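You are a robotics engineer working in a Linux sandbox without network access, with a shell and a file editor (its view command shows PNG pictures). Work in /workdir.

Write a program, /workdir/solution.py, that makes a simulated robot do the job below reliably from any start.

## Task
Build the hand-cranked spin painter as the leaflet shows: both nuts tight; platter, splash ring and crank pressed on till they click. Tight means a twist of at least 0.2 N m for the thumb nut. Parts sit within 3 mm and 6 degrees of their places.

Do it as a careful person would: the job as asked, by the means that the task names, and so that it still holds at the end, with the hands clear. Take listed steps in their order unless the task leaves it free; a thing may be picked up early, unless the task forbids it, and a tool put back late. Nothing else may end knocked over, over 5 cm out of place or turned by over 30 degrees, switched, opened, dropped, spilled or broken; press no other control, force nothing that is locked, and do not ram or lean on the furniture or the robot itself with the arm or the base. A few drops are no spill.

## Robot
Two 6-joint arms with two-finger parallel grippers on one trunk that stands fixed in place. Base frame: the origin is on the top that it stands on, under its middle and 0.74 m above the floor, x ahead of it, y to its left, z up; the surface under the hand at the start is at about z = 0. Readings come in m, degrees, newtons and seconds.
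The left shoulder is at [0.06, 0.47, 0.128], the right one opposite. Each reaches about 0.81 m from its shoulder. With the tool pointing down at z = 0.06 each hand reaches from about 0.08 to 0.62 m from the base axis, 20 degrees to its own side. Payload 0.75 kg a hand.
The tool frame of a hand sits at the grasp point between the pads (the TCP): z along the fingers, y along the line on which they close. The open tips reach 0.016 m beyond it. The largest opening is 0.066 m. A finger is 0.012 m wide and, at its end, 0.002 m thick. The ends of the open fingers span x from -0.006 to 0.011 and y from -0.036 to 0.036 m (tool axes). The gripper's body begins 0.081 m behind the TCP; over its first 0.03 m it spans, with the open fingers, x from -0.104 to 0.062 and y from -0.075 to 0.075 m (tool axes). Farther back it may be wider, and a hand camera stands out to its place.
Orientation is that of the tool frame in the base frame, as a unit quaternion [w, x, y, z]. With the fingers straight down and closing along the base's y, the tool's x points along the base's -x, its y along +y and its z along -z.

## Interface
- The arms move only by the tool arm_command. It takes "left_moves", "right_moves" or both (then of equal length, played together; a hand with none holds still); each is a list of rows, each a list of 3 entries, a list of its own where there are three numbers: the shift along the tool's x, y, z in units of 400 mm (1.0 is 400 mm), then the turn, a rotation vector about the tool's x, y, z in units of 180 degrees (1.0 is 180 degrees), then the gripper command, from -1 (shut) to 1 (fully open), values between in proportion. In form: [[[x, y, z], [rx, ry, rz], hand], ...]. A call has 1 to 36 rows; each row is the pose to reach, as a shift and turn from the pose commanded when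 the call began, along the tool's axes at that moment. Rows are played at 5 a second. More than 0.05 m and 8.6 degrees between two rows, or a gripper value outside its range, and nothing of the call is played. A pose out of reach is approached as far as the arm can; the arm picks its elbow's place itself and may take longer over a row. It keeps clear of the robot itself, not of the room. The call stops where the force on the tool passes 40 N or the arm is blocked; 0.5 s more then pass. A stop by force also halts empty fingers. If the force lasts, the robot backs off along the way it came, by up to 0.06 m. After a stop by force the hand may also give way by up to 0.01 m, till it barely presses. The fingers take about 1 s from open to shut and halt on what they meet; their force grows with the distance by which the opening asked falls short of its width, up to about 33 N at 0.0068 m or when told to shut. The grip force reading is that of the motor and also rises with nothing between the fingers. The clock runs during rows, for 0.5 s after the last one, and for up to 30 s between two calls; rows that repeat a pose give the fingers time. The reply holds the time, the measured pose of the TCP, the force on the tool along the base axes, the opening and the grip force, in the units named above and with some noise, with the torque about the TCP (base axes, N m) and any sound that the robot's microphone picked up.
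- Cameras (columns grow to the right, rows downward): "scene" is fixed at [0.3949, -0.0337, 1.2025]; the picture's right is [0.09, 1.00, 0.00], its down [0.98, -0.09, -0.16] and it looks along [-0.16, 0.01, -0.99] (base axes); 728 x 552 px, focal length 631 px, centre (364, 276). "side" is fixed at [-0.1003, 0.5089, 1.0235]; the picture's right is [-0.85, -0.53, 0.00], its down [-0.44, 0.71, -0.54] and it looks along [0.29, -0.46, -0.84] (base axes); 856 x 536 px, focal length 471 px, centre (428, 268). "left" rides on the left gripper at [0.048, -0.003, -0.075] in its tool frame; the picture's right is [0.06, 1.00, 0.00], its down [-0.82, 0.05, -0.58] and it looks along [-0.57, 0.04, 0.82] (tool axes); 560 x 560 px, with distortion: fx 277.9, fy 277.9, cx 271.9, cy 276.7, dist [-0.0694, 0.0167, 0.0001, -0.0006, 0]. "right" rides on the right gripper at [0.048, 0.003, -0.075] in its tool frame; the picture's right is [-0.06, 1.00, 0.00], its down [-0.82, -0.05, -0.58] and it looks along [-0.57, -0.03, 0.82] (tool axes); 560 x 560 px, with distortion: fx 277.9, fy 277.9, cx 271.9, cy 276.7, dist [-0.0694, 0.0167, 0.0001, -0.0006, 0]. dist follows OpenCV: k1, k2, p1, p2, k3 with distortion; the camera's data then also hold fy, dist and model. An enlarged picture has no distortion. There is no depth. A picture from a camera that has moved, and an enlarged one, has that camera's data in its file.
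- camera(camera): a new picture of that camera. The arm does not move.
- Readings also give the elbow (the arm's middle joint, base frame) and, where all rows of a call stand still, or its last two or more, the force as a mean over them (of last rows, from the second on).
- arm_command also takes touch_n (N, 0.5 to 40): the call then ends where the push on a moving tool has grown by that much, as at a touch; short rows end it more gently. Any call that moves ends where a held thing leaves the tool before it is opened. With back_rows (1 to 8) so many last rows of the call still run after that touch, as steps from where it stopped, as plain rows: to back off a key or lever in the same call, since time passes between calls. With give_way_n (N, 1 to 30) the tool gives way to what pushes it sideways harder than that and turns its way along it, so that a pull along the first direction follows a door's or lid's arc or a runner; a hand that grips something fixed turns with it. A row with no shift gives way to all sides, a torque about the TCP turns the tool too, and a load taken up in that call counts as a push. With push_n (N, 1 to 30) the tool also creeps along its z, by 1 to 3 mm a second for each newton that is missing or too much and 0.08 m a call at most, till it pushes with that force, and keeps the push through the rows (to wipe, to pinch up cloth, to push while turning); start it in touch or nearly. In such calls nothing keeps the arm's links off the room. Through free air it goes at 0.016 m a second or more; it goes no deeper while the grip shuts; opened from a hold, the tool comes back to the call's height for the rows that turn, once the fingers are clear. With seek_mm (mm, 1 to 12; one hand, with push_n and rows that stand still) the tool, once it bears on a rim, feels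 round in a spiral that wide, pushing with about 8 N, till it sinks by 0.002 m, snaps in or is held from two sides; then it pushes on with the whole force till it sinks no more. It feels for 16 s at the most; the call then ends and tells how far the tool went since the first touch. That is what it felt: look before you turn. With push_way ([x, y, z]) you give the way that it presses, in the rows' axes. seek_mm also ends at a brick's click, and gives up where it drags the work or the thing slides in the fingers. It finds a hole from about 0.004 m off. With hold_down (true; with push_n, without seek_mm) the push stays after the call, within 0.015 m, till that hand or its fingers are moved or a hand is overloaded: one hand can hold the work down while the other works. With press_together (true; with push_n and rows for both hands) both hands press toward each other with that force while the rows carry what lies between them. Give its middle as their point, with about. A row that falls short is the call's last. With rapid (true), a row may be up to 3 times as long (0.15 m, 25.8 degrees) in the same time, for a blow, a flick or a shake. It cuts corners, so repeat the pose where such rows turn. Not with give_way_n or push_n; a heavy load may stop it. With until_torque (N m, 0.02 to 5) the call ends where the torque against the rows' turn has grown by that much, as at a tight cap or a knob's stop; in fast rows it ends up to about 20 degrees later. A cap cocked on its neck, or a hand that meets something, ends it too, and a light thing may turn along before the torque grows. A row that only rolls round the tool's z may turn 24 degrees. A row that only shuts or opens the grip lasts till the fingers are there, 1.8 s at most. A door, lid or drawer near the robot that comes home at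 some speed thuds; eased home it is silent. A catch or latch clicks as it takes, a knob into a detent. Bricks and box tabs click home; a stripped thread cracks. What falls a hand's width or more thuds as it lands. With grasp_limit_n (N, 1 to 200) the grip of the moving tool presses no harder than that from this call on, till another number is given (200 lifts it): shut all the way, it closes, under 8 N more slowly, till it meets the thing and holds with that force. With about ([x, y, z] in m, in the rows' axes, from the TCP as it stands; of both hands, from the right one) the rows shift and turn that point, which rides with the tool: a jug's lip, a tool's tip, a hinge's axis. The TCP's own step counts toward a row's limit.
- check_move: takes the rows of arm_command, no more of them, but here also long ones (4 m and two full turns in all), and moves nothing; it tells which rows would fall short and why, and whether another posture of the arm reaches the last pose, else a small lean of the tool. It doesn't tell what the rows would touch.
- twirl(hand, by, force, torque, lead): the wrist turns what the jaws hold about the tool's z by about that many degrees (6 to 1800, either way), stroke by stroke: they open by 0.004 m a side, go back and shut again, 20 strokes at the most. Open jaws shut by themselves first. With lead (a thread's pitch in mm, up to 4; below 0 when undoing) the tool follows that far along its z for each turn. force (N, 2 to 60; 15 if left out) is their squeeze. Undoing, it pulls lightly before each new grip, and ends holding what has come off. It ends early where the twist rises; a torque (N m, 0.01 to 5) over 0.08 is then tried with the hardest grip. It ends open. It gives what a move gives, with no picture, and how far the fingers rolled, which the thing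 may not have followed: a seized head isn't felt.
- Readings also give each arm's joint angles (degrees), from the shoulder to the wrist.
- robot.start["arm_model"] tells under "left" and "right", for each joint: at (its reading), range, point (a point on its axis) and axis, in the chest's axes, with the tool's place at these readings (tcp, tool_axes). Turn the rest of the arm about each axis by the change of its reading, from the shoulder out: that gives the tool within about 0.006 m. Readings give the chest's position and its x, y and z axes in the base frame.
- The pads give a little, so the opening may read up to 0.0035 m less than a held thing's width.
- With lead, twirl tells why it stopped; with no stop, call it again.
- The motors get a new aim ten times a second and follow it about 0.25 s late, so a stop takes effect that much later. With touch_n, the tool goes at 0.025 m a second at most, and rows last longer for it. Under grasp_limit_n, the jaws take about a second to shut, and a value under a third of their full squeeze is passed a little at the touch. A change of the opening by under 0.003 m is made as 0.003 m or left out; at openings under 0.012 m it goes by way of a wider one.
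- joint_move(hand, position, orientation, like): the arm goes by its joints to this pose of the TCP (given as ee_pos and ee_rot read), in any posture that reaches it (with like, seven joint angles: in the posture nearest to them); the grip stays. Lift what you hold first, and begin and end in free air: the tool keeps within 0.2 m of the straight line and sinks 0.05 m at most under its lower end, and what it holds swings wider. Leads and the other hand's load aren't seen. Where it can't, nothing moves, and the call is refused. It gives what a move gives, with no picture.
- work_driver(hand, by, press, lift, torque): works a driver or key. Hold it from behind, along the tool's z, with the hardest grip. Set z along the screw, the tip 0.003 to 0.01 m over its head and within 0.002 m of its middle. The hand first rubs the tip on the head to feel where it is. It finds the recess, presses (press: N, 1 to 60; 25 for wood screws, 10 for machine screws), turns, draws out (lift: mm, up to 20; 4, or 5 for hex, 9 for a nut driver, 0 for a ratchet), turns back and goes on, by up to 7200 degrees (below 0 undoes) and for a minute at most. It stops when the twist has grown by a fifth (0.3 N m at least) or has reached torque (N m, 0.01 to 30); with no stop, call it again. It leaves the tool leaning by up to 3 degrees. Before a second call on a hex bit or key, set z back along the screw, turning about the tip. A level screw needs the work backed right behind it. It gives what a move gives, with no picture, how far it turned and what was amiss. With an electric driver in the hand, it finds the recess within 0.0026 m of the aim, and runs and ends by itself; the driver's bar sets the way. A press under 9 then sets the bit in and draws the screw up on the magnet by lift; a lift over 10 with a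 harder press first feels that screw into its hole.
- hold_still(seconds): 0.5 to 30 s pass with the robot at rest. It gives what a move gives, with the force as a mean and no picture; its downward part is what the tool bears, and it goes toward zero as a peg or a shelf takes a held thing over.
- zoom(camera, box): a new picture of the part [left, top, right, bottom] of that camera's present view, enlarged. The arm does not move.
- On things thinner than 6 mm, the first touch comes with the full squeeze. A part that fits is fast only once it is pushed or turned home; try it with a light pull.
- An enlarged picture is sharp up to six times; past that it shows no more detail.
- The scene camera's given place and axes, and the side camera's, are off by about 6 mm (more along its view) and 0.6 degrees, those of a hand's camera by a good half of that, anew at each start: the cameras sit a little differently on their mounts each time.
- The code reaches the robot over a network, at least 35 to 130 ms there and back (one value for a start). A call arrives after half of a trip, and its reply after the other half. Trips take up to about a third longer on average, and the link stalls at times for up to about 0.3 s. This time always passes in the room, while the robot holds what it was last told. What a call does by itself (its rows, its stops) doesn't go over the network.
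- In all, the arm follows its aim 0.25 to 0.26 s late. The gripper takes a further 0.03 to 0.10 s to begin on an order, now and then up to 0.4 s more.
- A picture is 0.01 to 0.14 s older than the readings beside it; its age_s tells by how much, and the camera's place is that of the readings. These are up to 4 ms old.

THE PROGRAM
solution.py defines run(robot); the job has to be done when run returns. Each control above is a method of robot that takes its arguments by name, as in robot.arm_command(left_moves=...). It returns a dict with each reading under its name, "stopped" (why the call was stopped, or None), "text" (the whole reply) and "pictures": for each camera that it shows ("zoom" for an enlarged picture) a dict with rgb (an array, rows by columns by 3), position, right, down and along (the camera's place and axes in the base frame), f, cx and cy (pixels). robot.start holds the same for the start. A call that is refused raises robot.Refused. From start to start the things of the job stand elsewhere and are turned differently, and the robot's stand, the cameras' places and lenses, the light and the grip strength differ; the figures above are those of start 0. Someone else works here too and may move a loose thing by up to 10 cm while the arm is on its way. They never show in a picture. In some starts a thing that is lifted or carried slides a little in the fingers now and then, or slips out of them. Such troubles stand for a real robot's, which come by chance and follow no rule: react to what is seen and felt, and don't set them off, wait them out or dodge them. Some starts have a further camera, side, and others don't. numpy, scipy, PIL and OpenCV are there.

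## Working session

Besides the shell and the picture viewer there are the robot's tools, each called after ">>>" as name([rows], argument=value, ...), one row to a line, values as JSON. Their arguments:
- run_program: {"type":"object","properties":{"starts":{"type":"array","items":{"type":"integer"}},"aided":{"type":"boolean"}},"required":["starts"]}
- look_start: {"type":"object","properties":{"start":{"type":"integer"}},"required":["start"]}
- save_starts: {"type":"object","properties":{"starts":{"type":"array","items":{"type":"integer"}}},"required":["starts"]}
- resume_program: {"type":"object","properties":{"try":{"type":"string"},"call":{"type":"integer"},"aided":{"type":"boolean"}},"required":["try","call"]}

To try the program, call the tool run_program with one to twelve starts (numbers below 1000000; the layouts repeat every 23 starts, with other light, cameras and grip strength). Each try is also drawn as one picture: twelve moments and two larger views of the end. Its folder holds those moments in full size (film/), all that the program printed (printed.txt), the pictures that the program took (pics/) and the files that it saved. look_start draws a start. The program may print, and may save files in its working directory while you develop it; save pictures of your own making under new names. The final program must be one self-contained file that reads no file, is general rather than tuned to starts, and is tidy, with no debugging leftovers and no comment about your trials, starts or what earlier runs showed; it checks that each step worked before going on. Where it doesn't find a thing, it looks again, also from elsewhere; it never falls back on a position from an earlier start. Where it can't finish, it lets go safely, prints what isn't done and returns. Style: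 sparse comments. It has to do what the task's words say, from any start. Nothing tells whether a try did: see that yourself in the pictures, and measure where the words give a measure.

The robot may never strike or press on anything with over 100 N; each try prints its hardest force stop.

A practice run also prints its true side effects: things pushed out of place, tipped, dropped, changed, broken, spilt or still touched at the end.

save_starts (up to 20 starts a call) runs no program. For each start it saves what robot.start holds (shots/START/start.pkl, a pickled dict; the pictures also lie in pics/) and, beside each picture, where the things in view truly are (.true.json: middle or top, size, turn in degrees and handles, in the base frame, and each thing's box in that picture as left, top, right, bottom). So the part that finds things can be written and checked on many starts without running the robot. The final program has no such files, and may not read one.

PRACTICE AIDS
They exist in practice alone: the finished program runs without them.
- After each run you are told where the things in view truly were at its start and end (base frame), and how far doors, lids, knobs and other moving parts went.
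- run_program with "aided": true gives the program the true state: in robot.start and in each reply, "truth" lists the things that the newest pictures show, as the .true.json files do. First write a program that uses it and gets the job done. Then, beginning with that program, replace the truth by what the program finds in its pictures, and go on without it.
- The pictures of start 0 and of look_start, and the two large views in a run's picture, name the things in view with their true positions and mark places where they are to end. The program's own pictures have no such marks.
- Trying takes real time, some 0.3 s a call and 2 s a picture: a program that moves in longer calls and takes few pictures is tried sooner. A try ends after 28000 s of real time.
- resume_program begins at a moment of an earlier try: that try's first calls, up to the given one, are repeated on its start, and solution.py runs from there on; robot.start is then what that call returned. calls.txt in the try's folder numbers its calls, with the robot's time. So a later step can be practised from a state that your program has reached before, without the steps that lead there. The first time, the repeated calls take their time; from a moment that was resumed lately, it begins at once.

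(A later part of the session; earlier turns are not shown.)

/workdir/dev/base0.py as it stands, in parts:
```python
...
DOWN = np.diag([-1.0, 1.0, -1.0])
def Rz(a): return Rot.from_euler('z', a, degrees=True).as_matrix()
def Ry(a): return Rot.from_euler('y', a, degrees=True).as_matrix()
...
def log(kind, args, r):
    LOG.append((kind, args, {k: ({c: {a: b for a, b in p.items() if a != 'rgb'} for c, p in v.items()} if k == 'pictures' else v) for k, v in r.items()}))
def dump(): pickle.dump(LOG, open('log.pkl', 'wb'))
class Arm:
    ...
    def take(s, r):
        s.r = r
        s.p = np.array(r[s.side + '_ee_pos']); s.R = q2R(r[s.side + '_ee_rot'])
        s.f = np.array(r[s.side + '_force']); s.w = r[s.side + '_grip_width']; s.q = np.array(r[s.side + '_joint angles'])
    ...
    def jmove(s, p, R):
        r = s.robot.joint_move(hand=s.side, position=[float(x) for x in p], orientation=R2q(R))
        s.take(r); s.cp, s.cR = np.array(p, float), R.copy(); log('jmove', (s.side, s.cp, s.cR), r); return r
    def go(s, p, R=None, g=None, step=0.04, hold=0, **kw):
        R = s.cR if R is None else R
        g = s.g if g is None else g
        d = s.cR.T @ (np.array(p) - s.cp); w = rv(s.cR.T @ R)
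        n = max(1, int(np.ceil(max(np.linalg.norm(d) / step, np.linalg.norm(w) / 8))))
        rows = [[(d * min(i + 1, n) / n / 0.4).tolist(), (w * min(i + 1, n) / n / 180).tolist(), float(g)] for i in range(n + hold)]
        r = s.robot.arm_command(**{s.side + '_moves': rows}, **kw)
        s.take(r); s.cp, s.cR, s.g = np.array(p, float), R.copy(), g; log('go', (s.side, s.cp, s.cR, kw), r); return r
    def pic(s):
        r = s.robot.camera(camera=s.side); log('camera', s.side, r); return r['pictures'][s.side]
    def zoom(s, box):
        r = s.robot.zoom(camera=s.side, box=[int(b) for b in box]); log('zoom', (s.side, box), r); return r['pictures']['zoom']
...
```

```bash
cd /workdir; cat > dev/mont.py <<'EOF'
import sys
from PIL import Image, ImageDraw
def mont(files, out, cols=3, size=None, rot=0):
    ims=[Image.open(f).convert('RGB').rotate(rot) if isinstance(f,str) else Image.fromarray(f).rotate(rot) for f in files]
    if size: ims=[im.resize((size,int(size*im.height/im.width)),Image.LANCZOS) for im in ims]
    w=max(i.width for i in ims); h=max(i.height for i in ims)
    W=Image.new('RGB',(w*cols,h*((len(ims)+cols-1)//cols)))
    for k,im in enumerate(ims):
        if isinstance(files[k],str): ImageDraw.Draw(im).text((3,3),files[k].split('/')[-1],fill=(255,255,0))
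        W.paste(im,((k%cols)*w,(k//cols)*h))
    W.save(out)
if __name__=='__main__':
    mont(sys.argv[5:],sys.argv[1],int(sys.argv[2]),int(sys.argv[3]) or None,int(sys.argv[4]))
EOF
P=runs/003_start0/pics; python3 dev/mont.py v/a.png 3 0 180 $P/008_zoom.png $P/013_zoom.png $P/042_zoom.png $P/048_zoom.png $P/054_zoom.png $P/060_zoom.png; python3 dev/mont.py v/b.png 3 0 180 $P/007_right.png $P/018_right.png $P/024_right.png $P/030_right.png $P/036_right.png $P/047_left.png
```

```text
(no output)
```

View /workdir/v/a.png

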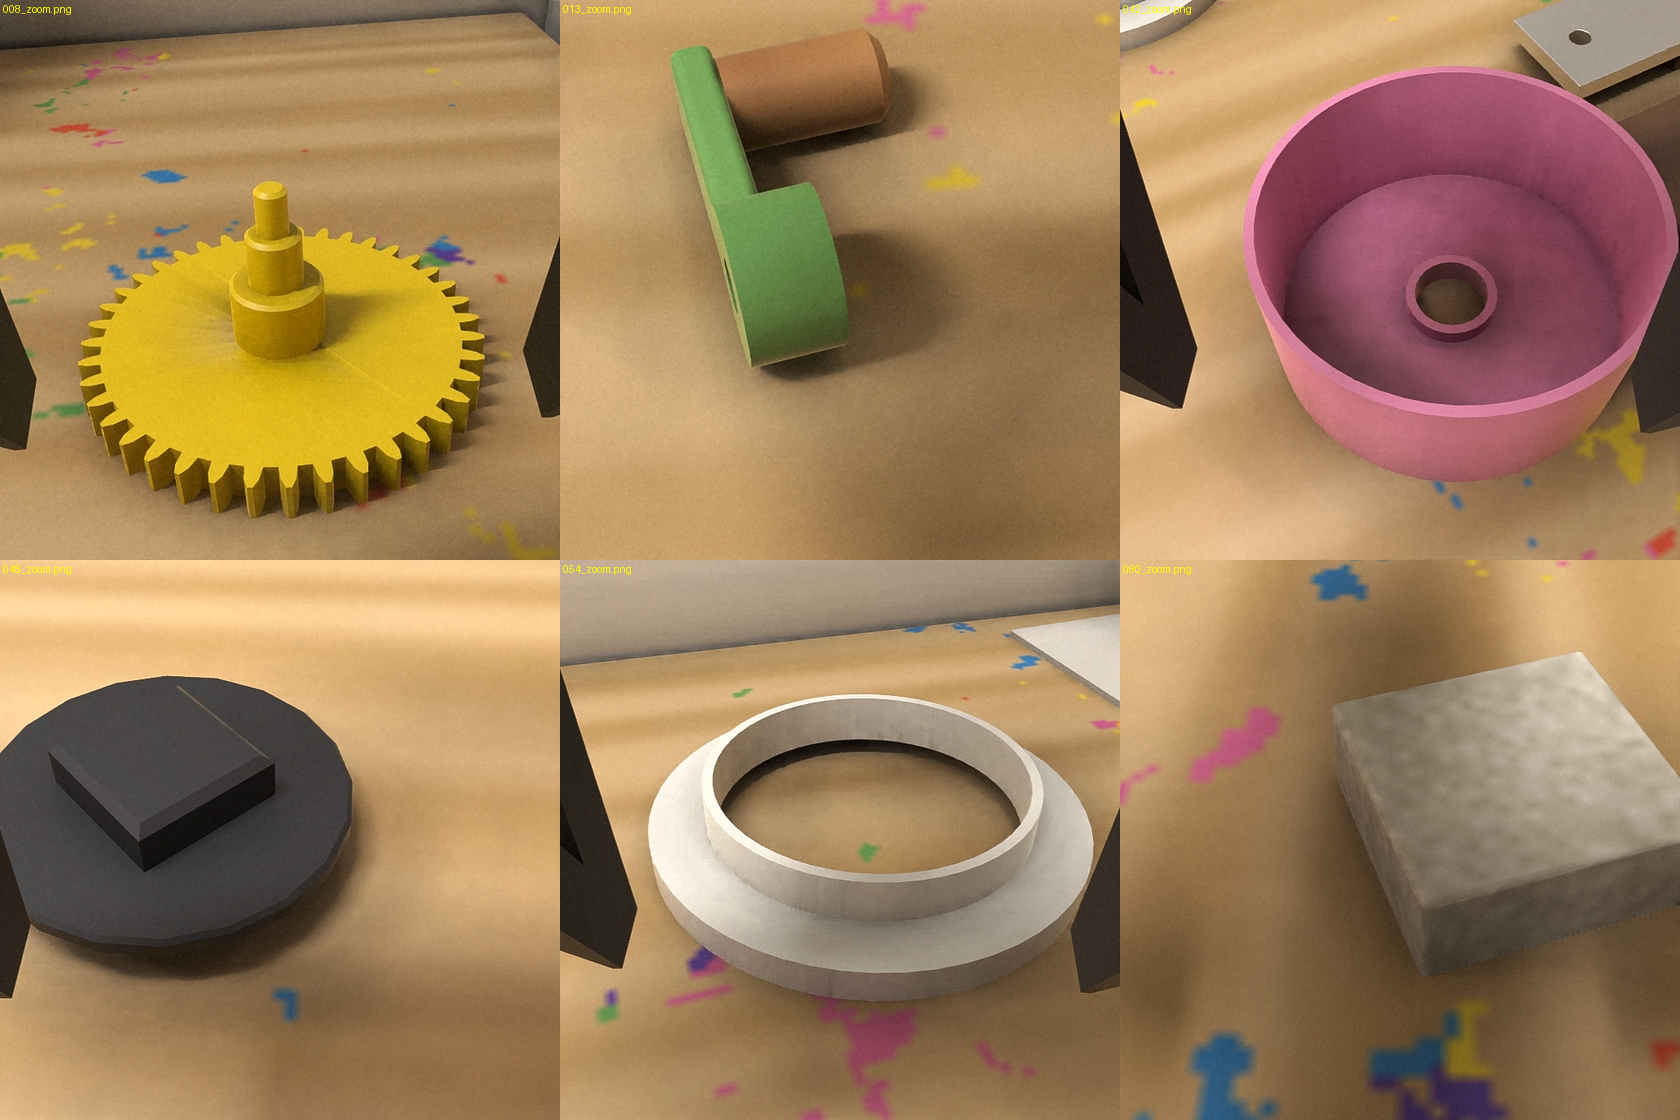

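View /workdir/v/b.png

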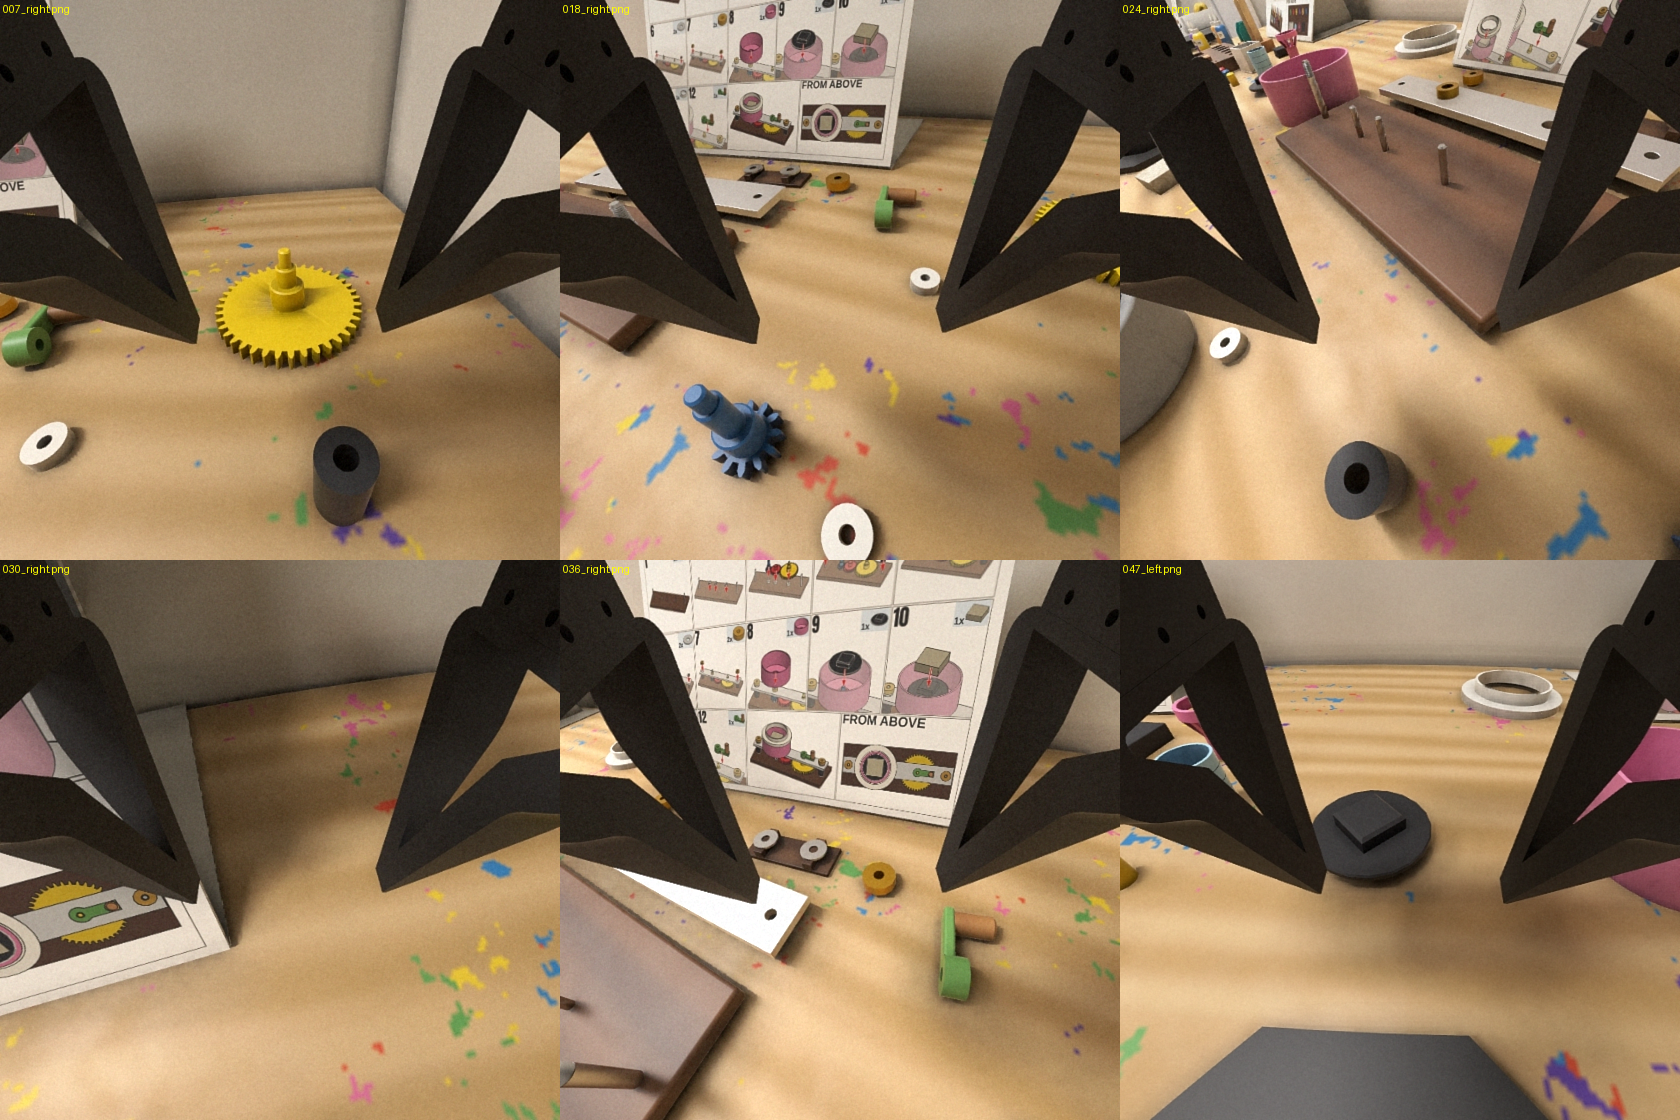

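```bash
cd /workdir; cat > dev/kin0.py <<'EOF'
class Kin:
    def __init__(s, start, side):
        m = start['arm_model'][side]; k = [0, 1, 3, 4, 5, 6]
        c = np.array(start['chest position'])
        s.at = np.array(m['at'])[k]; s.pts = np.array(m['point'])[k] + c
        s.ax = np.array(m['axis'])[k]; s.ax /= np.linalg.norm(s.ax, axis=1)[:, None]
        s.tcp = np.array(m['tcp']) + c; s.R = Rot.from_matrix(np.array(m['tool_axes']).T).as_matrix()
    def fk(s, q, full=False):
        R = np.eye(3); t = np.zeros(3); P = []; A = []
        for p, a, d in zip(s.pts, s.ax, np.radians(q - s.at)):
            P.append(R @ p + t); A.append(R @ a)
            Q = cv2.Rodrigues(a * d)[0]
            t = t + R @ (p - Q @ p); R = R @ Q
        if full: return R @ s.tcp + t, R @ s.R, np.array(P), np.array(A)
        return R @ s.tcp + t, R @ s.R
    def ik(s, p, R, q):
        q = np.array(q, float)
        for _ in range(50):
            x, Q, P, A = s.fk(q, True)
            e = np.r_[p - x, cv2.Rodrigues(R @ Q.T)[0].ravel()]
            if np.abs(e).max() < 1e-7: break
            J = np.vstack([np.cross(A, x - P).T, A.T])
            q += np.degrees(np.clip(np.linalg.solve(J.T @ J + 1e-7 * np.eye(6), J.T @ e), -.3, .3))
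        return q
K6 = [0, 1, 3, 4, 5, 6]
EOF
cat > dev/e2.py <<'EOF'
def run(robot):
    R = Arm(robot, 'right'); K = Kin(robot.start, 'right')
    pickle.dump({k: v for k, v in robot.start.items() if k != 'pictures'}, open('start.pkl', 'wb'))
    R.jmove([0.25, -0.1, 0.13], DOWN)
    def show(tag):
        qm = K.ik(R.p, R.R, R.q[K6]); qc = K.ik(R.cp, R.cR, R.q[K6])
        print(tag, 'err', ((R.p - R.cp) * 1000).round(1), 'qm', qm.round(2), 'dq', (qm - qc).round(2), 'F', R.f, R.r['right_ft_torque'])
    show('jm')
    for i in range(3):
        r = robot.hold_still(seconds=2); R.take(r); show('hold')
    q0 = K.ik(R.cp, R.cR, R.q[K6])
    for j in range(6):
        q = q0.copy()
        for d in [2, 0, -.4, -.4, -.4, -.4, -.4, -.4, -.4, -.4, -.1, -.1, -.1, 0, 1.2]:
            q[j] += d
            R.go(*K.fk(q)); show(f'j{j} {d:+.1f} {q[j]-q0[j]:+.1f}')
        R.go(*K.fk(q0))
    dump()
EOF
cat dev/base0.py dev/kin0.py dev/e2.py > solution.py
```

```text
(no output)
```

>>> run_program(starts=[0])

```text
start 0: the program ran to its end; ended at 84 s after 100 calls; force stops 0; side effects: none; picture: runs/004_start0/film.png
truly, at the start (base frame, m): spinner base middle [0.251, 0.03, 0.038], turned -91.0 degrees; axle collar middle [0.311, -0.302, 0.004], turned -151.0 degrees; axle collar middle [0.07, -0.038, 0.004], turned 64.0 degrees; axle collar middle [0.166, -0.306, 0.004], turned 166.0 degrees; large gear middle [0.402, -0.424, 0.026], turned -46.0 degrees; medium gear middle [0.0, -0.155, 0.013], turned 2.0 degrees; small gear middle [0.18, -0.247, 0.03], turned 178.0 degrees; bridge plate middle [0.36, 0.02, 0.02], turned -90.0 degrees; long spacer middle [0.109, -0.153, 0.018], turned 59.0 degrees; washer middle [0.425, -0.066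, 0.014], turned -85.0 degrees; long spacer middle [0.285, -0.439, 0.018], turned 59.0 degrees; washer middle [0.43, -0.118, 0.014], turned -85.0 degrees; splash tub middle [0.283, 0.274, 0.028], turned -90.0 degrees; small blank canvas middle [0.057, 0.279, 0.009], turned -160.0 degrees; thumb nut middle [0.426, -0.181, 0.007], turned 162.0 degrees; thumb nut middle [0.438, 0.118, 0.007], turned 62.0 degrees
truly, at the end (base frame, m): spinner base middle [0.251, 0.03, 0.038], turned -91.0 degrees; axle collar middle [0.311, -0.302, 0.004], turned -151.0 degrees; axle collar middle [0.07, -0.038, 0.004], turned 64.0 degrees; axle collar middle [0.166, -0.306, 0.004], turned 166.0 degrees; large gear middle [0.402, -0.424, 0.026], turned -46.0 degrees; medium gear middle [0.0, -0.155, 0.013], turned 2.0 degrees; small gear middle [0.18, -0.247, 0.03], turned 178.0 degrees; bridge plate middle [0.36, 0.02, 0.02], turned -90.0 degrees; long spacer middle [0.109, -0.153, 0.018], turned 59.0 degrees; washer middle [0.425, -0.066, 0.014], turned -85.0 degrees; long spacer middle [0.285, -0.439, 0.018], turned 59.0 degrees; washer middle [0.43, -0.118, 0.014], turned -85.0 degrees; splash tub middle [0.283, 0.274, 0.028], turned -90.0 degrees; small blank canvas middle [0.057, 0.279, 0.009], turned -160.0 degrees; thumb nut middle [0.426, -0.181, 0.007], turned 162.0 degrees; thumb nut middle [0.438, 0.118, 0.007], turned 62.0 degrees
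 0.02] F [ 0.2 -1.1  0.3] [-0.07, 0.01, -0.05]
j4 +1.2 -0.3 err [-0.3 -0.2 -8. ] qm [62.76 13.91 92.25  0.2  74.32 62.78] dq [-0.05  0.83  0.39  0.15 -0.46  0.02] F [ 2.2  1.6 -0.3] [0.03, -0.07, 0.0]
j5 +2.0 +2.0 err [-0.2 -1.2 -8. ] qm [62.78 13.83 92.37 -0.   74.69 64.58] dq [-0.03  0.75  0.51 -0.05 -0.39 -0.18] F [1.3 1.8 0.4] [0.01, 0.01, 0.06]
j5 +0.0 +2.0 err [-0.3 -1.3 -8.1] qm [62.79 13.81 92.42 -0.   74.66 64.58] dq [-0.02  0.73  0.56 -0.05 -0.42 -0.18] F [1.5 3.2 1.2] [0.03, 0.01, 0.07]
j5 -0.4 +1.6 err [-0.3 -1.4 -8.1] qm [62.78 13.79 92.44 -0.   74.66 64.58] dq [-0.03  0.72  0.58 -0.05 -0.42  0.22] F [0.2 0.7 0.7] [0.09, 0.02, 0.04]
j5 -0.4 +1.2 err [-0.4 -1.5 -8.1] qm [62.76 13.87 92.34  0.05 74.84 64.43] dq [-0.05  0.79  0.47  0.   -0.24  0.47] F [-0.7  0.6  1.2] [0.1, 0.02, -0.06]
j5 -0.4 +0.8 err [-0.4 -1.6 -8.1] qm [62.81 13.82 92.41 -0.06 74.77 63.82] dq [-0.    0.74  0.54 -0.11 -0.31  0.26] F [-0.7  0.2  0.5] [0.08, 0.01, -0.05]
j5 -0.4 +0.4 err [-0.4 -1.6 -8.1] qm [62.76 13.85 92.36  0.04 74.83 63.74] dq [-0.05  0.77  0.5  -0.   -0.25  0.58] F [0.1 0.8 0.7] [0.09, -0.04, -0.09]
j5 -0.4 +0.0 err [-0.5 -1.7 -8.1] qm [62.77 13.82 92.4   0.04 74.82 63.18] dq [-0.04  0.75  0.53 -0.01 -0.26  0.42] F [1.2 0.5 0. ] [0.06, 0.02, -0.04]
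j5 -0.4 -0.4 err [-0.5 -1.7 -8.2] qm [62.77 13.83 92.41  0.03 74.81 62.72] dq [-0.04  0.75  0.54 -0.01 -0.27  0.36] F [ 0.4 -0.1 -0.2] [0.08, 0.03, -0.06]
j5 -0.4 -0.8 err [-0.5 -1.7 -8.2] qm [62.77 13.83 92.41  0.03 74.81 62.61] dq [-0.04  0.75  0.54 -0.01 -0.27  0.65] F [1.  0.7 0.9] [0.08, -0.03, -0.06]
j5 -0.4 -1.2 err [-0.3 -1.9 -8.3] qm [62.76 13.88 92.35 -0.03 74.91 62.04] dq [-0.05  0.81  0.49 -0.07 -0.17  0.48] F [-0.4 -0.3  1. ] [0.1, -0.01, -0.1]
j5 -0.1 -1.3 err [-0.3 -1.9 -8.3] qm [62.76 13.88 92.35 -0.03 74.91 62.04] dq [-0.05  0.81  0.49 -0.07 -0.17  0.58] F [-0.5  0.5 -1.3] [0.06, 0.01, -0.05]
j5 -0.1 -1.4 err [-0.4 -1.9 -8.3] qm [62.77 13.88 92.36 -0.03 74.91 61.94] dq [-0.04  0.8   0.5  -0.07 -0.17  0.58] F [1.6 1.1 0.8] [0.06, -0.02, -0.05]
j5 -0.1 -1.5 err [-0.5 -2.1 -8.3] qm [62.77 13.84 92.42 -0.03 74.89 61.94] dq [-0.04  0.76  0.56 -0.07 -0.19  0.68] F [ 0.6 -1.1  0.1] [0.05, 0.0, -0.1]
j5 +0.0 -1.5 err [-0.5 -2.1 -8.3] qm [62.77 13.84 92.42 -0.03 74.89 61.94] dq [-0.04  0.76  0.56 -0.07 -0.19  0.68] F [-0.7 -0.9 -0.8] [0.11, 0.0, -0.03]
j5 +1.2 -0.3 err [-0.5 -2.1 -8.3] qm [62.8  13.9  92.33 -0.08 75.02 62.32] dq [-0.01  0.82  0.47 -0.13 -0.06 -0.14] F [-0.7 -1.6  0.1] [0.04, -0.01, 0.05]
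```

```bash
cd /workdir; cat runs/004_start0/printed.txt
```

```text
jm err [  0.7  -1.4 -11.5] qm [62.6  14.68 91.84  0.11 75.35 62.08] dq [-0.21  1.6  -0.02  0.07  0.27 -0.68] F [2.7 5.5 1.4] [-0.09, -0.05, 0.06]
hold err [  0.4  -1.8 -11.6] qm [62.61 14.6  91.99  0.11 75.29 62.09] dq [-0.2   1.52  0.12  0.07  0.21 -0.67] F [2.4 4.7 0.1] [-0.07, 0.04, 0.04]
hold err [  0.3  -2.1 -11.5] qm [62.61 14.53 92.06  0.11 75.28 62.08] dq [-0.2   1.46  0.19  0.07  0.2  -0.68] F [ 3.8  4.2 -0.2] [-0.09, -0.02, 0.06]
hold err [  0.1  -2.3 -11.4] qm [62.62 14.48 92.12  0.11 75.27 62.09] dq [-0.19  1.4   0.25  0.07  0.19 -0.67] F [ 1.6  3.7 -0.7] [-0.03, 0.04, 0.12]
j0 +2.0 +2.0 err [  0.7  -2.7 -11.4] qm [64.56 14.59 91.97  0.05 75.52 62.56] dq [-0.25  1.51  0.1   0.01  0.44 -0.2 ] F [ 1.   2.2 -0.4] [0.03, -0.09, 0.07]
j0 +0.0 +2.0 err [  0.6  -2.7 -11.3] qm [64.57 14.57 91.97  0.05 75.53 62.57] dq [-0.24  1.5   0.1   0.01  0.45 -0.19] F [ 0.5  1.8 -1.6] [0.02, -0.05, 0.12]
j0 -0.4 +1.6 err [ -2.1  -1.6 -11.3] qm [64.58 14.55 92.    0.05 75.52 62.58] dq [ 0.17  1.47  0.14  0.01  0.44 -0.18] F [0.4 2.3 0. ] [0.02, -0.05, -0.05]
j0 -0.4 +1.2 err [ -2.7   0.7 -11.4] qm [64.44 14.51 92.06 -0.06 74.94 62.58] dq [ 0.43  1.44  0.19 -0.1  -0.15 -0.18] F [ 2.3  4.7 -0.1] [-0.06, 0.07, 0.01]
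j0 -0.4 +0.8 err [ -2.2  -0.1 -11.2] qm [63.93 14.4  92.18 -0.06 74.92 62.76] dq [ 0.32  1.33  0.31 -0.11 -0.16  0.  ] F [ 1.1  3.6 -1.6] [0.02, -0.05, 0.05]
j0 -0.4 +0.4 err [ -1.7  -0.  -11.1] qm [63.47 14.45 92.09 -0.07 74.97 62.65] dq [ 0.26  1.38  0.22 -0.12 -0.11 -0.11] F [1.5 4.1 0. ] [0.02, -0.05, -0.03]
j0 -0.4 +0.0 err [ -1.4  -0.3 -11.4] qm [63.02 14.45 92.16 -0.08 74.9  62.66] dq [ 0.21  1.37  0.29 -0.12 -0.18 -0.1 ] F [1.  2.4 0. ] [0.01, -0.04, 0.0]
j0 -0.4 -0.4 err [ -1.9  -0.2 -10.9] qm [62.69 14.4  92.12 -0.08 74.98 62.67] dq [ 0.28  1.32  0.26 -0.13 -0.1  -0.09] F [2.3 4.5 0.7] [-0.03, -0.07, -0.03]
j0 -0.4 -0.8 err [ -1.7  -0.3 -10.9] qm [62.26 14.39 92.15 -0.09 74.97 62.71] dq [ 0.25  1.31  0.28 -0.13 -0.11 -0.05] F [0.1 3.9 0.1] [0.02, -0.03, -0.04]
j0 -0.4 -1.2 err [ -1.8  -0.2 -10.8] qm [61.83 14.42 92.08  0.01 75.06 62.7 ] dq [ 0.22  1.34  0.21 -0.03 -0.02 -0.06] F [ 0.6  3.6 -0.2] [0.04, -0.03, -0.04]
j0 -0.1 -1.3 err [ -2.1  -0.2 -10.8] qm [61.75 14.33 92.2   0.07 74.92 62.72] dq [ 0.24  1.26  0.34  0.02 -0.16 -0.04] F [ 1.4  2.6 -0.2] [0.04, -0.05, -0.03]
j0 -0.1 -1.4 err [ -2.2  -0.  -11. ] qm [61.66 14.36 92.2   0.06 74.9  62.64] dq [ 0.25  1.29  0.33  0.02 -0.18 -0.12] F [ 0.4  3.1 -0.3] [0.0, -0.05, -0.04]
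j0 -0.1 -1.5 err [ -1.2  -0.6 -10.9] qm [61.41 14.35 92.2   0.06 74.91 62.5 ] dq [ 0.1   1.28  0.33  0.02 -0.17 -0.26] F [ 0.2  1.2 -0.7] [0.04, -0.07, -0.06]
j0 +0.0 -1.5 err [ -1.1  -0.7 -10.8] qm [61.39 14.34 92.19  0.06 74.92 62.48] dq [ 0.08  1.26  0.33  0.02 -0.16 -0.28] F [ 0.3  0.9 -1.3] [0.02, -0.06, -0.07]
j0 +1.2 -0.3 err [  1.6  -2.1 -10.8] qm [62.17 14.34 92.19  0.07 74.93 62.57] dq [-0.34  1.27  0.32  0.03 -0.15 -0.19] F [ 2.5  3.7 -0.1] [-0.09, -0.04, 0.04]
j1 +2.0 +2.0 err [ 0.3 -1.2 -4.1] qm [62.69 15.43 92.18  0.07 74.88 62.86] dq [-0.12  0.35  0.31  0.03 -0.2   0.1 ] F [1.6 0.3 2.2] [-0.04, 0.06, 0.06]
j1 +0.0 +2.0 err [ 0.2 -1.2 -4.4] qm [62.7  15.44 92.23  0.07 74.82 62.87] dq [-0.11  0.36  0.36  0.03 -0.26  0.11] F [0.5 0.2 1.5] [-0.03, 0.04, 0.05]
j1 -0.4 +1.6 err [-0.8 -2.9 -7.4] qm [62.79 15.46 92.23 -0.09 75.36 63.01] dq [-0.02  0.78  0.36 -0.13  0.28  0.25] F [ 0.1 -2.4 -0.6] [0.02, 0.05, 0.03]
j1 -0.4 +1.2 err [ -0.8  -2.7 -10.3] qm [62.75 15.39 92.33  0.01 75.12 62.83] dq [-0.06  1.11  0.46 -0.03  0.04  0.07] F [ 0.  -0.4 -0.8] [-0.04, 0.01, -0.03]
j1 -0.4 +0.8 err [ -0.4  -2.  -13.3] qm [62.8  15.5  92.17 -0.09 75.11 63.01] dq [-0.02  1.63  0.31 -0.13  0.03  0.25] F [ 1.5  3.1 -0.8] [-0.02, 0.06, 0.02]
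j1 -0.4 +0.4 err [ -0.8  -3.2 -15.4] qm [62.75 15.33 92.28 -0.04 75.34 62.95] dq [-0.07  1.85  0.41 -0.08  0.26  0.19] F [ 1.4  0.6 -2.6] [0.01, 0.04, 0.03]
j1 -0.4 -0.0 err [ -0.9  -3.3 -15.8] qm [62.75 15.   92.25 -0.04 75.43 62.95] dq [-0.06  1.92  0.39 -0.08  0.35  0.19] F [ 0.9  2.7 -1.5] [0.02, -0.04, 0.01]
j1 -0.4 -0.4 err [ -0.3  -2.2 -13.8] qm [62.74 14.3  92.27 -0.03 75.09 62.94] dq [-0.07  1.63  0.4  -0.07  0.01  0.18] F [ 1.2  3.2 -0.5] [-0.04, 0.01, 0.07]
j1 -0.4 -0.8 err [ -0.9  -3.3 -15.5] qm [62.74 14.16 92.25 -0.03 75.51 62.94] dq [-0.07  1.88  0.38 -0.07  0.43  0.18] F [ 0.6  1.6 -2.4] [-0.07, -0.01, 0.02]
j1 -0.4 -1.2 err [ -0.3  -2.3 -13.9] qm [62.71 13.57 92.19  0.03 75.29 62.9 ] dq [-0.1   1.69  0.33 -0.01  0.21  0.13] F [ 2.4  2.9 -1.5] [-0.06, 0.0, 0.0]
j1 -0.1 -1.3 err [ -0.3  -2.2 -14.2] qm [62.72 13.56 92.12  0.03 75.36 62.9 ] dq [-0.09  1.79  0.25 -0.01  0.28  0.14] F [ 1.1  2.1 -1.6] [0.02, -0.05, 0.03]
j1 -0.1 -1.4 err [ -0.3  -2.2 -14.9] qm [62.72 13.56 92.11  0.03 75.38 62.9 ] dq [-0.09  1.88  0.24 -0.01  0.3   0.14] F [ 1.3  0.8 -0.9] [0.0, 0.0, 0.04]
j1 -0.1 -1.5 err [ -0.4  -2.1 -15.4] qm [62.71 13.48 92.19  0.09 75.28 62.87] dq [-0.1   1.9   0.32  0.04  0.2   0.11] F [ 0.6  1.3 -1.5] [0.08, -0.05, 0.02]
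j1 +0.0 -1.5 err [ -0.4  -2.1 -15.2] qm [62.71 13.47 92.16  0.09 75.32 62.88] dq [-0.1   1.89  0.3   0.04  0.24  0.11] F [ 1.8  1.2 -2.1] [0.08, -0.03, 0.0]
j1 +1.2 -0.3 err [-0.1 -1.8 -6.4] qm [62.69 13.41 92.22  0.09 75.06 62.86] dq [-0.12  0.63  0.35  0.05 -0.02  0.09] F [-0.5 -1.5  0.2] [0.07, -0.01, 0.03]
j2 +2.0 +2.0 err [ 0.2 -0.1 -3.9] qm [62.74 13.51 94.02  0.12 74.85 62.89] dq [-0.07  0.44  0.15  0.08 -0.23  0.13] F [0.1 0.2 1.7] [0.01, -0.04, 0.0]
j2 +0.0 +2.0 err [-0.1 -0.6 -4. ] qm [62.74 13.58 93.95  0.12 75.11 62.9 ] dq [-0.07  0.5   0.09  0.08  0.03  0.14] F [-0.7  0.3  0.5] [0.05, 0.0, -0.04]
j2 -0.4 +1.6 err [-1.5 -3.1 -7.5] qm [62.81 13.81 93.95  0.02 75.34 63.  ] dq [ 0.    0.73  0.49 -0.03  0.26  0.24] F [-1.  -1.9 -0.4] [-0.02, 0.04, 0.0]
j2 -0.4 +1.2 err [-1.9 -4.3 -8.8] qm [62.79 13.74 93.9   0.02 75.2  62.97] dq [-0.02  0.67  0.83 -0.03  0.12  0.21] F [-2.  -4.7 -1.4] [0.03, -0.08, 0.01]
j2 -0.4 +0.8 err [-2.6 -4.7 -9.9] qm [62.72 13.75 93.69  0.28 75.14 62.83] dq [-0.09  0.68  1.03  0.24  0.06  0.07] F [-2.3 -3.5 -0.9] [-0.07, -0.03, -0.03]
j2 -0.4 +0.4 err [-1.7 -4.  -9.6] qm [62.78 13.85 93.08  0.02 75.14 62.96] dq [-0.03  0.77  0.82 -0.02  0.06  0.2 ] F [-1.9 -2.9 -1.2] [-0.03, 0.03, -0.09]
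j2 -0.4 -0.0 err [-2.  -4.2 -9.2] qm [62.78 13.78 92.69  0.08 75.24 62.83] dq [-0.04  0.7   0.83  0.03  0.16  0.07] F [-1.9 -3.6 -1.3] [0.03, -0.08, -0.04]
j2 -0.4 -0.4 err [-2.5 -4.  -9.5] qm [62.74 13.77 92.36  0.3  75.17 62.86] dq [-0.07  0.69  0.9   0.25  0.09  0.1 ] F [-1.9 -4.  -1.9] [-0.03, -0.03, 0.02]
j2 -0.4 -0.8 err [ -2.5  -4.3 -10.6] qm [62.77 13.82 92.08  0.19 75.09 62.91] dq [-0.04  0.75  1.02  0.15  0.01  0.15] F [-1.3 -3.8 -2.3] [-0.03, 0.06, 0.01]
j2 -0.4 -1.2 err [ -2.3  -4.7 -11.4] qm [62.75 13.79 91.88  0.14 74.91 62.79] dq [-0.06  0.72  1.22  0.1  -0.17  0.03] F [-1.9 -3.5 -1.6] [-0.04, 0.11, -0.02]
j2 -0.1 -1.3 err [ -2.   -3.8 -10.5] qm [62.8  13.88 91.48  0.09 75.07 62.85] dq [-0.01  0.8   0.92  0.05 -0.01  0.09] F [-1.  -5.3 -2.1] [0.07, 0.02, 0.04]
j2 -0.1 -1.4 err [ -2.   -3.8 -10.2] qm [62.76 13.86 91.33  0.15 75.14 62.8 ] dq [-0.05  0.78  0.87  0.1   0.06  0.04] F [-1.7 -5.  -1.9] [0.07, 0.03, 0.05]
j2 -0.1 -1.5 err [ -2.1  -4.2 -10.2] qm [62.76 13.86 91.24  0.15 75.24 62.79] dq [-0.06  0.78  0.87  0.1   0.16  0.03] F [-1.7 -3.4 -1.5] [0.09, -0.01, 0.02]
j2 +0.0 -1.5 err [ -2.1  -4.1 -10.1] qm [62.76 13.87 91.2   0.15 75.26 62.8 ] dq [-0.05  0.79  0.83  0.1   0.18  0.04] F [-2.4 -3.6 -1.3] [0.06, 0.01, 0.02]
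j2 +1.2 -0.3 err [ 0.2 -0.9 -6.1] qm [62.75 13.84 91.68 -0.02 75.12 62.83] dq [-0.06  0.76  0.11 -0.06  0.04  0.07] F [1.1 1.4 0.6] [-0.04, 0.05, 0.04]
j3 +2.0 +2.0 err [ 0.5 -2.  -6.7] qm [62.72 13.86 92.07  1.84 75.24 62.77] dq [-0.09  0.78  0.2  -0.21  0.16  0.01] F [1.6 2.3 0.6] [-0.06, -0.02, -0.01]
j3 +0.0 +2.0 err [-0.3 -1.8 -6.6] qm [62.76 13.79 92.15  2.   75.18 62.76] dq [-0.05  0.71  0.29 -0.05  0.1   0.  ] F [2.  2.4 1.5] [-0.07, -0.02, -0.01]
j3 -0.4 +1.6 err [-1.4 -0.9 -7. ] qm [62.79 13.77 92.26  1.95 74.93 62.8 ] dq [-0.02  0.69  0.39  0.3  -0.15  0.04] F [1.1 2.8 2.1] [-0.01, 0.11, 0.0]
j3 -0.4 +1.2 err [-0.8 -1.8 -7. ] qm [62.77 13.81 92.22  1.31 75.14 62.84] dq [-0.04  0.73  0.35  0.06  0.06  0.08] F [ 0.2 -0.1  0.9] [0.04, -0.03, 0.01]
j3 -0.4 +0.8 err [-0.5 -1.2 -7.1] qm [62.75 13.89 92.12  0.93 75.11 62.81] dq [-0.06  0.81  0.25  0.09  0.03  0.05] F [0.4 0.3 1. ] [0.0, 0.03, 0.01]
j3 -0.4 +0.4 err [-1.7 -0.7 -7.1] qm [62.75 13.87 92.14  0.93 75.1  62.8 ] dq [-0.06  0.79  0.27  0.49  0.02  0.04] F [-0.4 -0.3  0. ] [0.04, -0.02, -0.02]
j3 -0.4 +0.0 err [-1.1 -0.5 -7.5] qm [62.75 13.81 92.3   0.41 74.74 62.71] dq [-0.06  0.73  0.43  0.36 -0.34 -0.05] F [1.3 2.3 1.6] [-0.03, 0.05, -0.05]
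j3 -0.4 -0.4 err [-1.  -1.6 -7.4] qm [62.8  13.83 92.26 -0.29 75.06 62.73] dq [-0.01  0.75  0.39  0.07 -0.02 -0.03] F [-0.2 -1.8 -0.4] [0.09, -0.01, 0.04]
j3 -0.4 -0.8 err [-2.2 -1.  -7.4] qm [62.8  13.83 92.26 -0.29 75.06 62.73] dq [-0.01  0.75  0.39  0.47 -0.02 -0.03] F [-0.8 -1.2 -0.1] [0.01, 0.03, -0.03]
j3 -0.4 -1.2 err [-1.4 -0.9 -7.4] qm [62.8  13.81 92.28 -0.87 74.89 62.76] dq [-0.02  0.74  0.42  0.28 -0.19  0.  ] F [-0.6  1.5  0.7] [-0.07, 0.08, 0.01]
j3 -0.1 -1.3 err [-1.5 -0.5 -7.5] qm [62.76 13.8  92.32 -0.82 74.77 62.71] dq [-0.05  0.73  0.45  0.44 -0.31 -0.05] F [1.2 3.1 1.3] [-0.05, 0.03, -0.03]
j3 -0.1 -1.4 err [-0.5 -2.1 -7.6] qm [62.74 13.8  92.33 -1.35 75.01 62.84] dq [-0.07  0.72  0.47  0.   -0.07  0.08] F [-0.2  0.9  1.3] [0.05, 0.02, 0.01]
j3 -0.1 -1.5 err [-0.8 -1.9 -7.6] qm [62.74 13.8  92.33 -1.35 75.01 62.84] dq [-0.07  0.72  0.47  0.1  -0.07  0.07] F [1.1 0.6 0.9] [-0.05, 0.0, 0.04]
j3 +0.0 -1.5 err [-0.8 -1.9 -7.7] qm [62.74 13.8  92.35 -1.35 74.99 62.84] dq [-0.07  0.72  0.48  0.1  -0.09  0.08] F [0.5 1.1 1.2] [-0.05, 0.0, 0.01]
j3 +1.2 -0.3 err [ 0.5 -1.8 -7.7] qm [62.75 13.86 92.27 -0.5  74.91 62.84] dq [-0.06  0.79  0.4  -0.24 -0.17  0.08] F [-0.2 -0.2  0.4] [-0.02, -0.07, -0.03]
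j4 +2.0 +2.0 err [-0.3 -1.1 -7.7] qm [62.82 13.86 92.3  -0.04 76.79 62.9 ] dq [ 0.01  0.78  0.43 -0.08 -0.29  0.14] F [-1.4 -0.7 -0.6] [0.01, -0.08, -0.03]
j4 +0.0 +2.0 err [-0.4 -1.3 -7.7] qm [62.79 13.91 92.22  0.01 76.96 62.87] dq [-0.02  0.84  0.35 -0.03 -0.12  0.11] F [-0.1 -1.7 -0.3] [0.01, -0.05, -0.05]
j4 -0.4 +1.6 err [-0.9 -1.7 -7.6] qm [62.79 13.83 92.32  0.07 76.6  62.85] dq [-0.02  0.75  0.45  0.02 -0.08  0.09] F [-0.7 -0.1  0.8] [-0.08, -0.02, -0.02]
j4 -0.4 +1.2 err [-1.3 -2.7 -7.5] qm [62.81 13.79 92.36  0.02 76.43 62.88] dq [ 0.    0.72  0.49 -0.03  0.15  0.12] F [-2.  -2.8 -1. ] [-0.03, -0.03, -0.02]
j4 -0.4 +0.8 err [-0.8 -2.2 -7.7] qm [62.73 13.87 92.27  0.12 75.98 62.78] dq [-0.08  0.8   0.4   0.08  0.1   0.02] F [ 0.3 -0.7  0.8] [-0.08, -0.03, 0.03]
j4 -0.4 +0.4 err [-0.8 -2.4 -7.7] qm [62.74 13.85 92.3   0.08 75.57 62.8 ] dq [-0.07  0.77  0.43  0.03  0.09  0.03] F [0.  0.9 0.9] [-0.07, -0.01, -0.03]
j4 -0.4 -0.0 err [-0.8 -2.3 -7.8] qm [62.8  13.92 92.21 -0.02 75.28 62.88] dq [-0.02  0.84  0.35 -0.07  0.2   0.12] F [1.  0.4 0.3] [-0.09, -0.01, -0.01]
j4 -0.4 -0.4 err [-0.8 -2.3 -7.8] qm [62.75 13.87 92.28  0.09 74.8  62.8 ] dq [-0.06  0.79  0.41  0.04  0.12  0.04] F [-0.3  0.5 -0.2] [-0.09, -0.01, -0.03]
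j4 -0.4 -0.8 err [-1.2 -2.8 -7.9] qm [62.76 13.86 92.3   0.09 74.53 62.81] dq [-0.05  0.79  0.43  0.05  0.25  0.05] F [ 0.3 -0.7  0.3] [-0.03, -0.04, -0.01]
j4 -0.4 -1.2 err [-1.  -2.9 -7.8] qm [62.73 13.94 92.17  0.09 74.33 62.78] dq [-0.08  0.86  0.3   0.05  0.45  0.02] F [ 0.4 -0.8  0.5] [-0.07, 0.0, -0.02]
j4 -0.1 -1.3 err [-1.  -2.2 -8. ] qm [62.79 13.86 92.3   0.04 73.86 62.85] dq [-0.02  0.79  0.43  0.    0.08  0.09] F [0.9 1.1 0.9] [-0.07, -0.04, 0.02]
j4 -0.1 -1.4 err [-1.1 -2.5 -8. ] qm [62.79 13.86 92.3   0.04 73.86 62.85] dq [-0.02  0.79  0.43  0.    0.18  0.09] F [0.4 0.3 0.4] [-0.08, -0.01, -0.02]
j4 -0.1 -1.5 err [-1.1 -2.4 -8. ] qm [62.75 13.83 92.34  0.15 73.64 62.78] dq [-0.06  0.75  0.48  0.11  0.06  0.02] F [ 0.1 -0.8  0.3] [-0.07, -0.02, -0.04]
j4 +0.0 -1.5 err [-1.1 -2.4 -8. ] qm [62.75 13.83 92.34  0.15 73.64 62.78] dq [-0.06  0.75  0.48  0.11  0.06  0.02] F [ 0.2 -1.1  0.3] [-0.07, 0.01, -0.05]
j4 +1.2 -0.3 err [-0.3 -0.2 -8. ] qm [62.76 13.91 92.25  0.2  74.32 62.78] dq [-0.05  0.83  0.39  0.15 -0.46  0.02] F [ 2.2  1.6 -0.3] [0.03, -0.07, 0.0]
j5 +2.0 +2.0 err [-0.2 -1.2 -8. ] qm [62.78 13.83 92.37 -0.   74.69 64.58] dq [-0.03  0.75  0.51 -0.05 -0.39 -0.18] F [1.3 1.8 0.4] [0.01, 0.01, 0.06]
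j5 +0.0 +2.0 err [-0.3 -1.3 -8.1] qm [62.79 13.81 92.42 -0.   74.66 64.58] dq [-0.02  0.73  0.56 -0.05 -0.42 -0.18] F [1.5 3.2 1.2] [0.03, 0.01, 0.07]
j5 -0.4 +1.6 err [-0.3 -1.4 -8.1] qm [62.78 13.79 92.44 -0.   74.66 64.58] dq [-0.03  0.72  0.58 -0.05 -0.42  0.22] F [0.2 0.7 0.7] [0.09, 0.02, 0.04]
j5 -0.4 +1.2 err [-0.4 -1.5 -8.1] qm [62.76 13.87 92.34  0.05 74.84 64.43] dq [-0.05  0.79  0.47  0.   -0.24  0.47] F [-0.7  0.6  1.2] [0.1, 0.02, -0.06]
j5 -0.4 +0.8 err [-0.4 -1.6 -8.1] qm [62.81 13.82 92.41 -0.06 74.77 63.82] dq [-0.    0.74  0.54 -0.11 -0.31  0.26] F [-0.7  0.2  0.5] [0.08, 0.01, -0.05]
j5 -0.4 +0.4 err [-0.4 -1.6 -8.1] qm [62.76 13.85 92.36  0.04 74.83 63.74] dq [-0.05  0.77  0.5  -0.   -0.25  0.58] F [0.1 0.8 0.7] [0.09, -0.04, -0.09]
j5 -0.4 +0.0 err [-0.5 -1.7 -8.1] qm [62.77 13.82 92.4   0.04 74.82 63.18] dq [-0.04  0.75  0.53 -0.01 -0.26  0.42] F [1.2 0.5 0. ] [0.06, 0.02, -0.04]
j5 -0.4 -0.4 err [-0.5 -1.7 -8.2] qm [62.77 13.83 92.41  0.03 74.81 62.72] dq [-0.04  0.75  0.54 -0.01 -0.27  0.36] F [ 0.4 -0.1 -0.2] [0.08, 0.03, -0.06]
j5 -0.4 -0.8 err [-0.5 -1.7 -8.2] qm [62.77 13.83 92.41  0.03 74.81 62.61] dq [-0.04  0.75  0.54 -0.01 -0.27  0.65] F [1.  0.7 0.9] [0.08, -0.03, -0.06]
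j5 -0.4 -1.2 err [-0.3 -1.9 -8.3] qm [62.76 13.88 92.35 -0.03 74.91 62.04] dq [-0.05  0.81  0.49 -0.07 -0.17  0.48] F [-0.4 -0.3  1. ] [0.1, -0.01, -0.1]
j5 -0.1 -1.3 err [-0.3 -1.9 -8.3] qm [62.76 13.88 92.35 -0.03 74.91 62.04] dq [-0.05  0.81  0.49 -0.07 -0.17  0.58] F [-0.5  0.5 -1.3] [0.06, 0.01, -0.05]
j5 -0.1 -1.4 err [-0.4 -1.9 -8.3] qm [62.77 13.88 92.36 -0.03 74.91 61.94] dq [-0.04  0.8   0.5  -0.07 -0.17  0.58] F [1.6 1.1 0.8] [0.06, -0.02, -0.05]
j5 -0.1 -1.5 err [-0.5 -2.1 -8.3] qm [62.77 13.84 92.42 -0.03 74.89 61.94] dq [-0.04  0.76  0.56 -0.07 -0.19  0.68] F [ 0.6 -1.1  0.1] [0.05, 0.0, -0.1]
j5 +0.0 -1.5 err [-0.5 -2.1 -8.3] qm [62.77 13.84 92.42 -0.03 74.89 61.94] dq [-0.04  0.76  0.56 -0.07 -0.19  0.68] F [-0.7 -0.9 -0.8] [0.11, 0.0, -0.03]
j5 +1.2 -0.3 err [-0.5 -2.1 -8.3] qm [62.8  13.9  92.33 -0.08 75.02 62.32] dq [-0.01  0.82  0.47 -0.13 -0.06 -0.14] F [-0.7 -1.6  0.1] [0.04, -0.01, 0.05]
```

```bash
cd /workdir; cat > dev/e3.py <<'EOF'
def run(robot):
    R = Arm(robot, 'right'); L = Arm(robot, 'left'); K = Kin(robot.start, 'right')
    pickle.dump({k: v for k, v in robot.start.items() if k != 'pictures'}, open('start.pkl', 'wb'))
    L.jmove([0.3, 0.55, 0.25], DOWN)
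    R.jmove([0.42, -0.47, 0.25], DOWN)
    for b in ([150, 130, 390, 312], [330, 130, 570, 312], [150, 280, 390, 462], [330, 280, 570, 462]):
        log('zoom', ('scene', b), robot.zoom(camera='scene', box=b))
    R.jmove([0.3, -0.3, 0.15], DOWN)
    for b in ([60, 280, 300, 462], [60, 380, 290, 552]):
        log('zoom', ('scene', b), robot.zoom(camera='scene', box=b))
    P = [(0.3, -0.3, 0.15, 0, 0), (0.3, -0.3, 0.08, 0, 0), (0.3, -0.3, 0.15, 0, 0), (0.3, -0.3, 0.12, 60, 0), (0.3, -0.3, 0.12, 120, 0), (0.3, -0.3, 0.12, -40, 0), (0.3, -0.3, 0.12, 30, -20),
         (0.33, -0.25, 0.12, 30, 15), (0.4, -0.33, 0.12, -20, 0), (0.16, -0.17, 0.12, 0, 0), (0.16, -0.17, 0.12, 90, 0), (0.16, -0.05, 0.12, 30, 0), (0.16, 0.05, 0.12, 60, 0), (0.16, 0.05, 0.12, 60, 25),
         (0.25, 0.0, 0.13, 0, 0), (0.25, 0.0, 0.13, 60, -15), (0.25, -0.2, 0.22, 0, 0), (0.25, -0.2, 0.11, 0, 0)]
    for x, y, z, yaw, pitch in P:
        R.go([x, y, z], Rz(yaw) @ Ry(-pitch) @ DOWN, hold=2); R.show(); R.pic()
    for d in [(4, 0, 0), (4, 0, 0), (-6, 0, 0), (-6, 0, 0), (0, 6, 0), (0, 6, 0), (0, -6, 0), (0, -6, 0), (0, 0, -10), (0, 0, 10), (0, 0, 10)]:
        R.go(R.cp + np.array(d) / 1000, hold=2); R.show(); R.pic()
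    dump()
EOF
cat dev/base0.py dev/kin0.py dev/e3.py > solution.py
```

```text
(no output)
```

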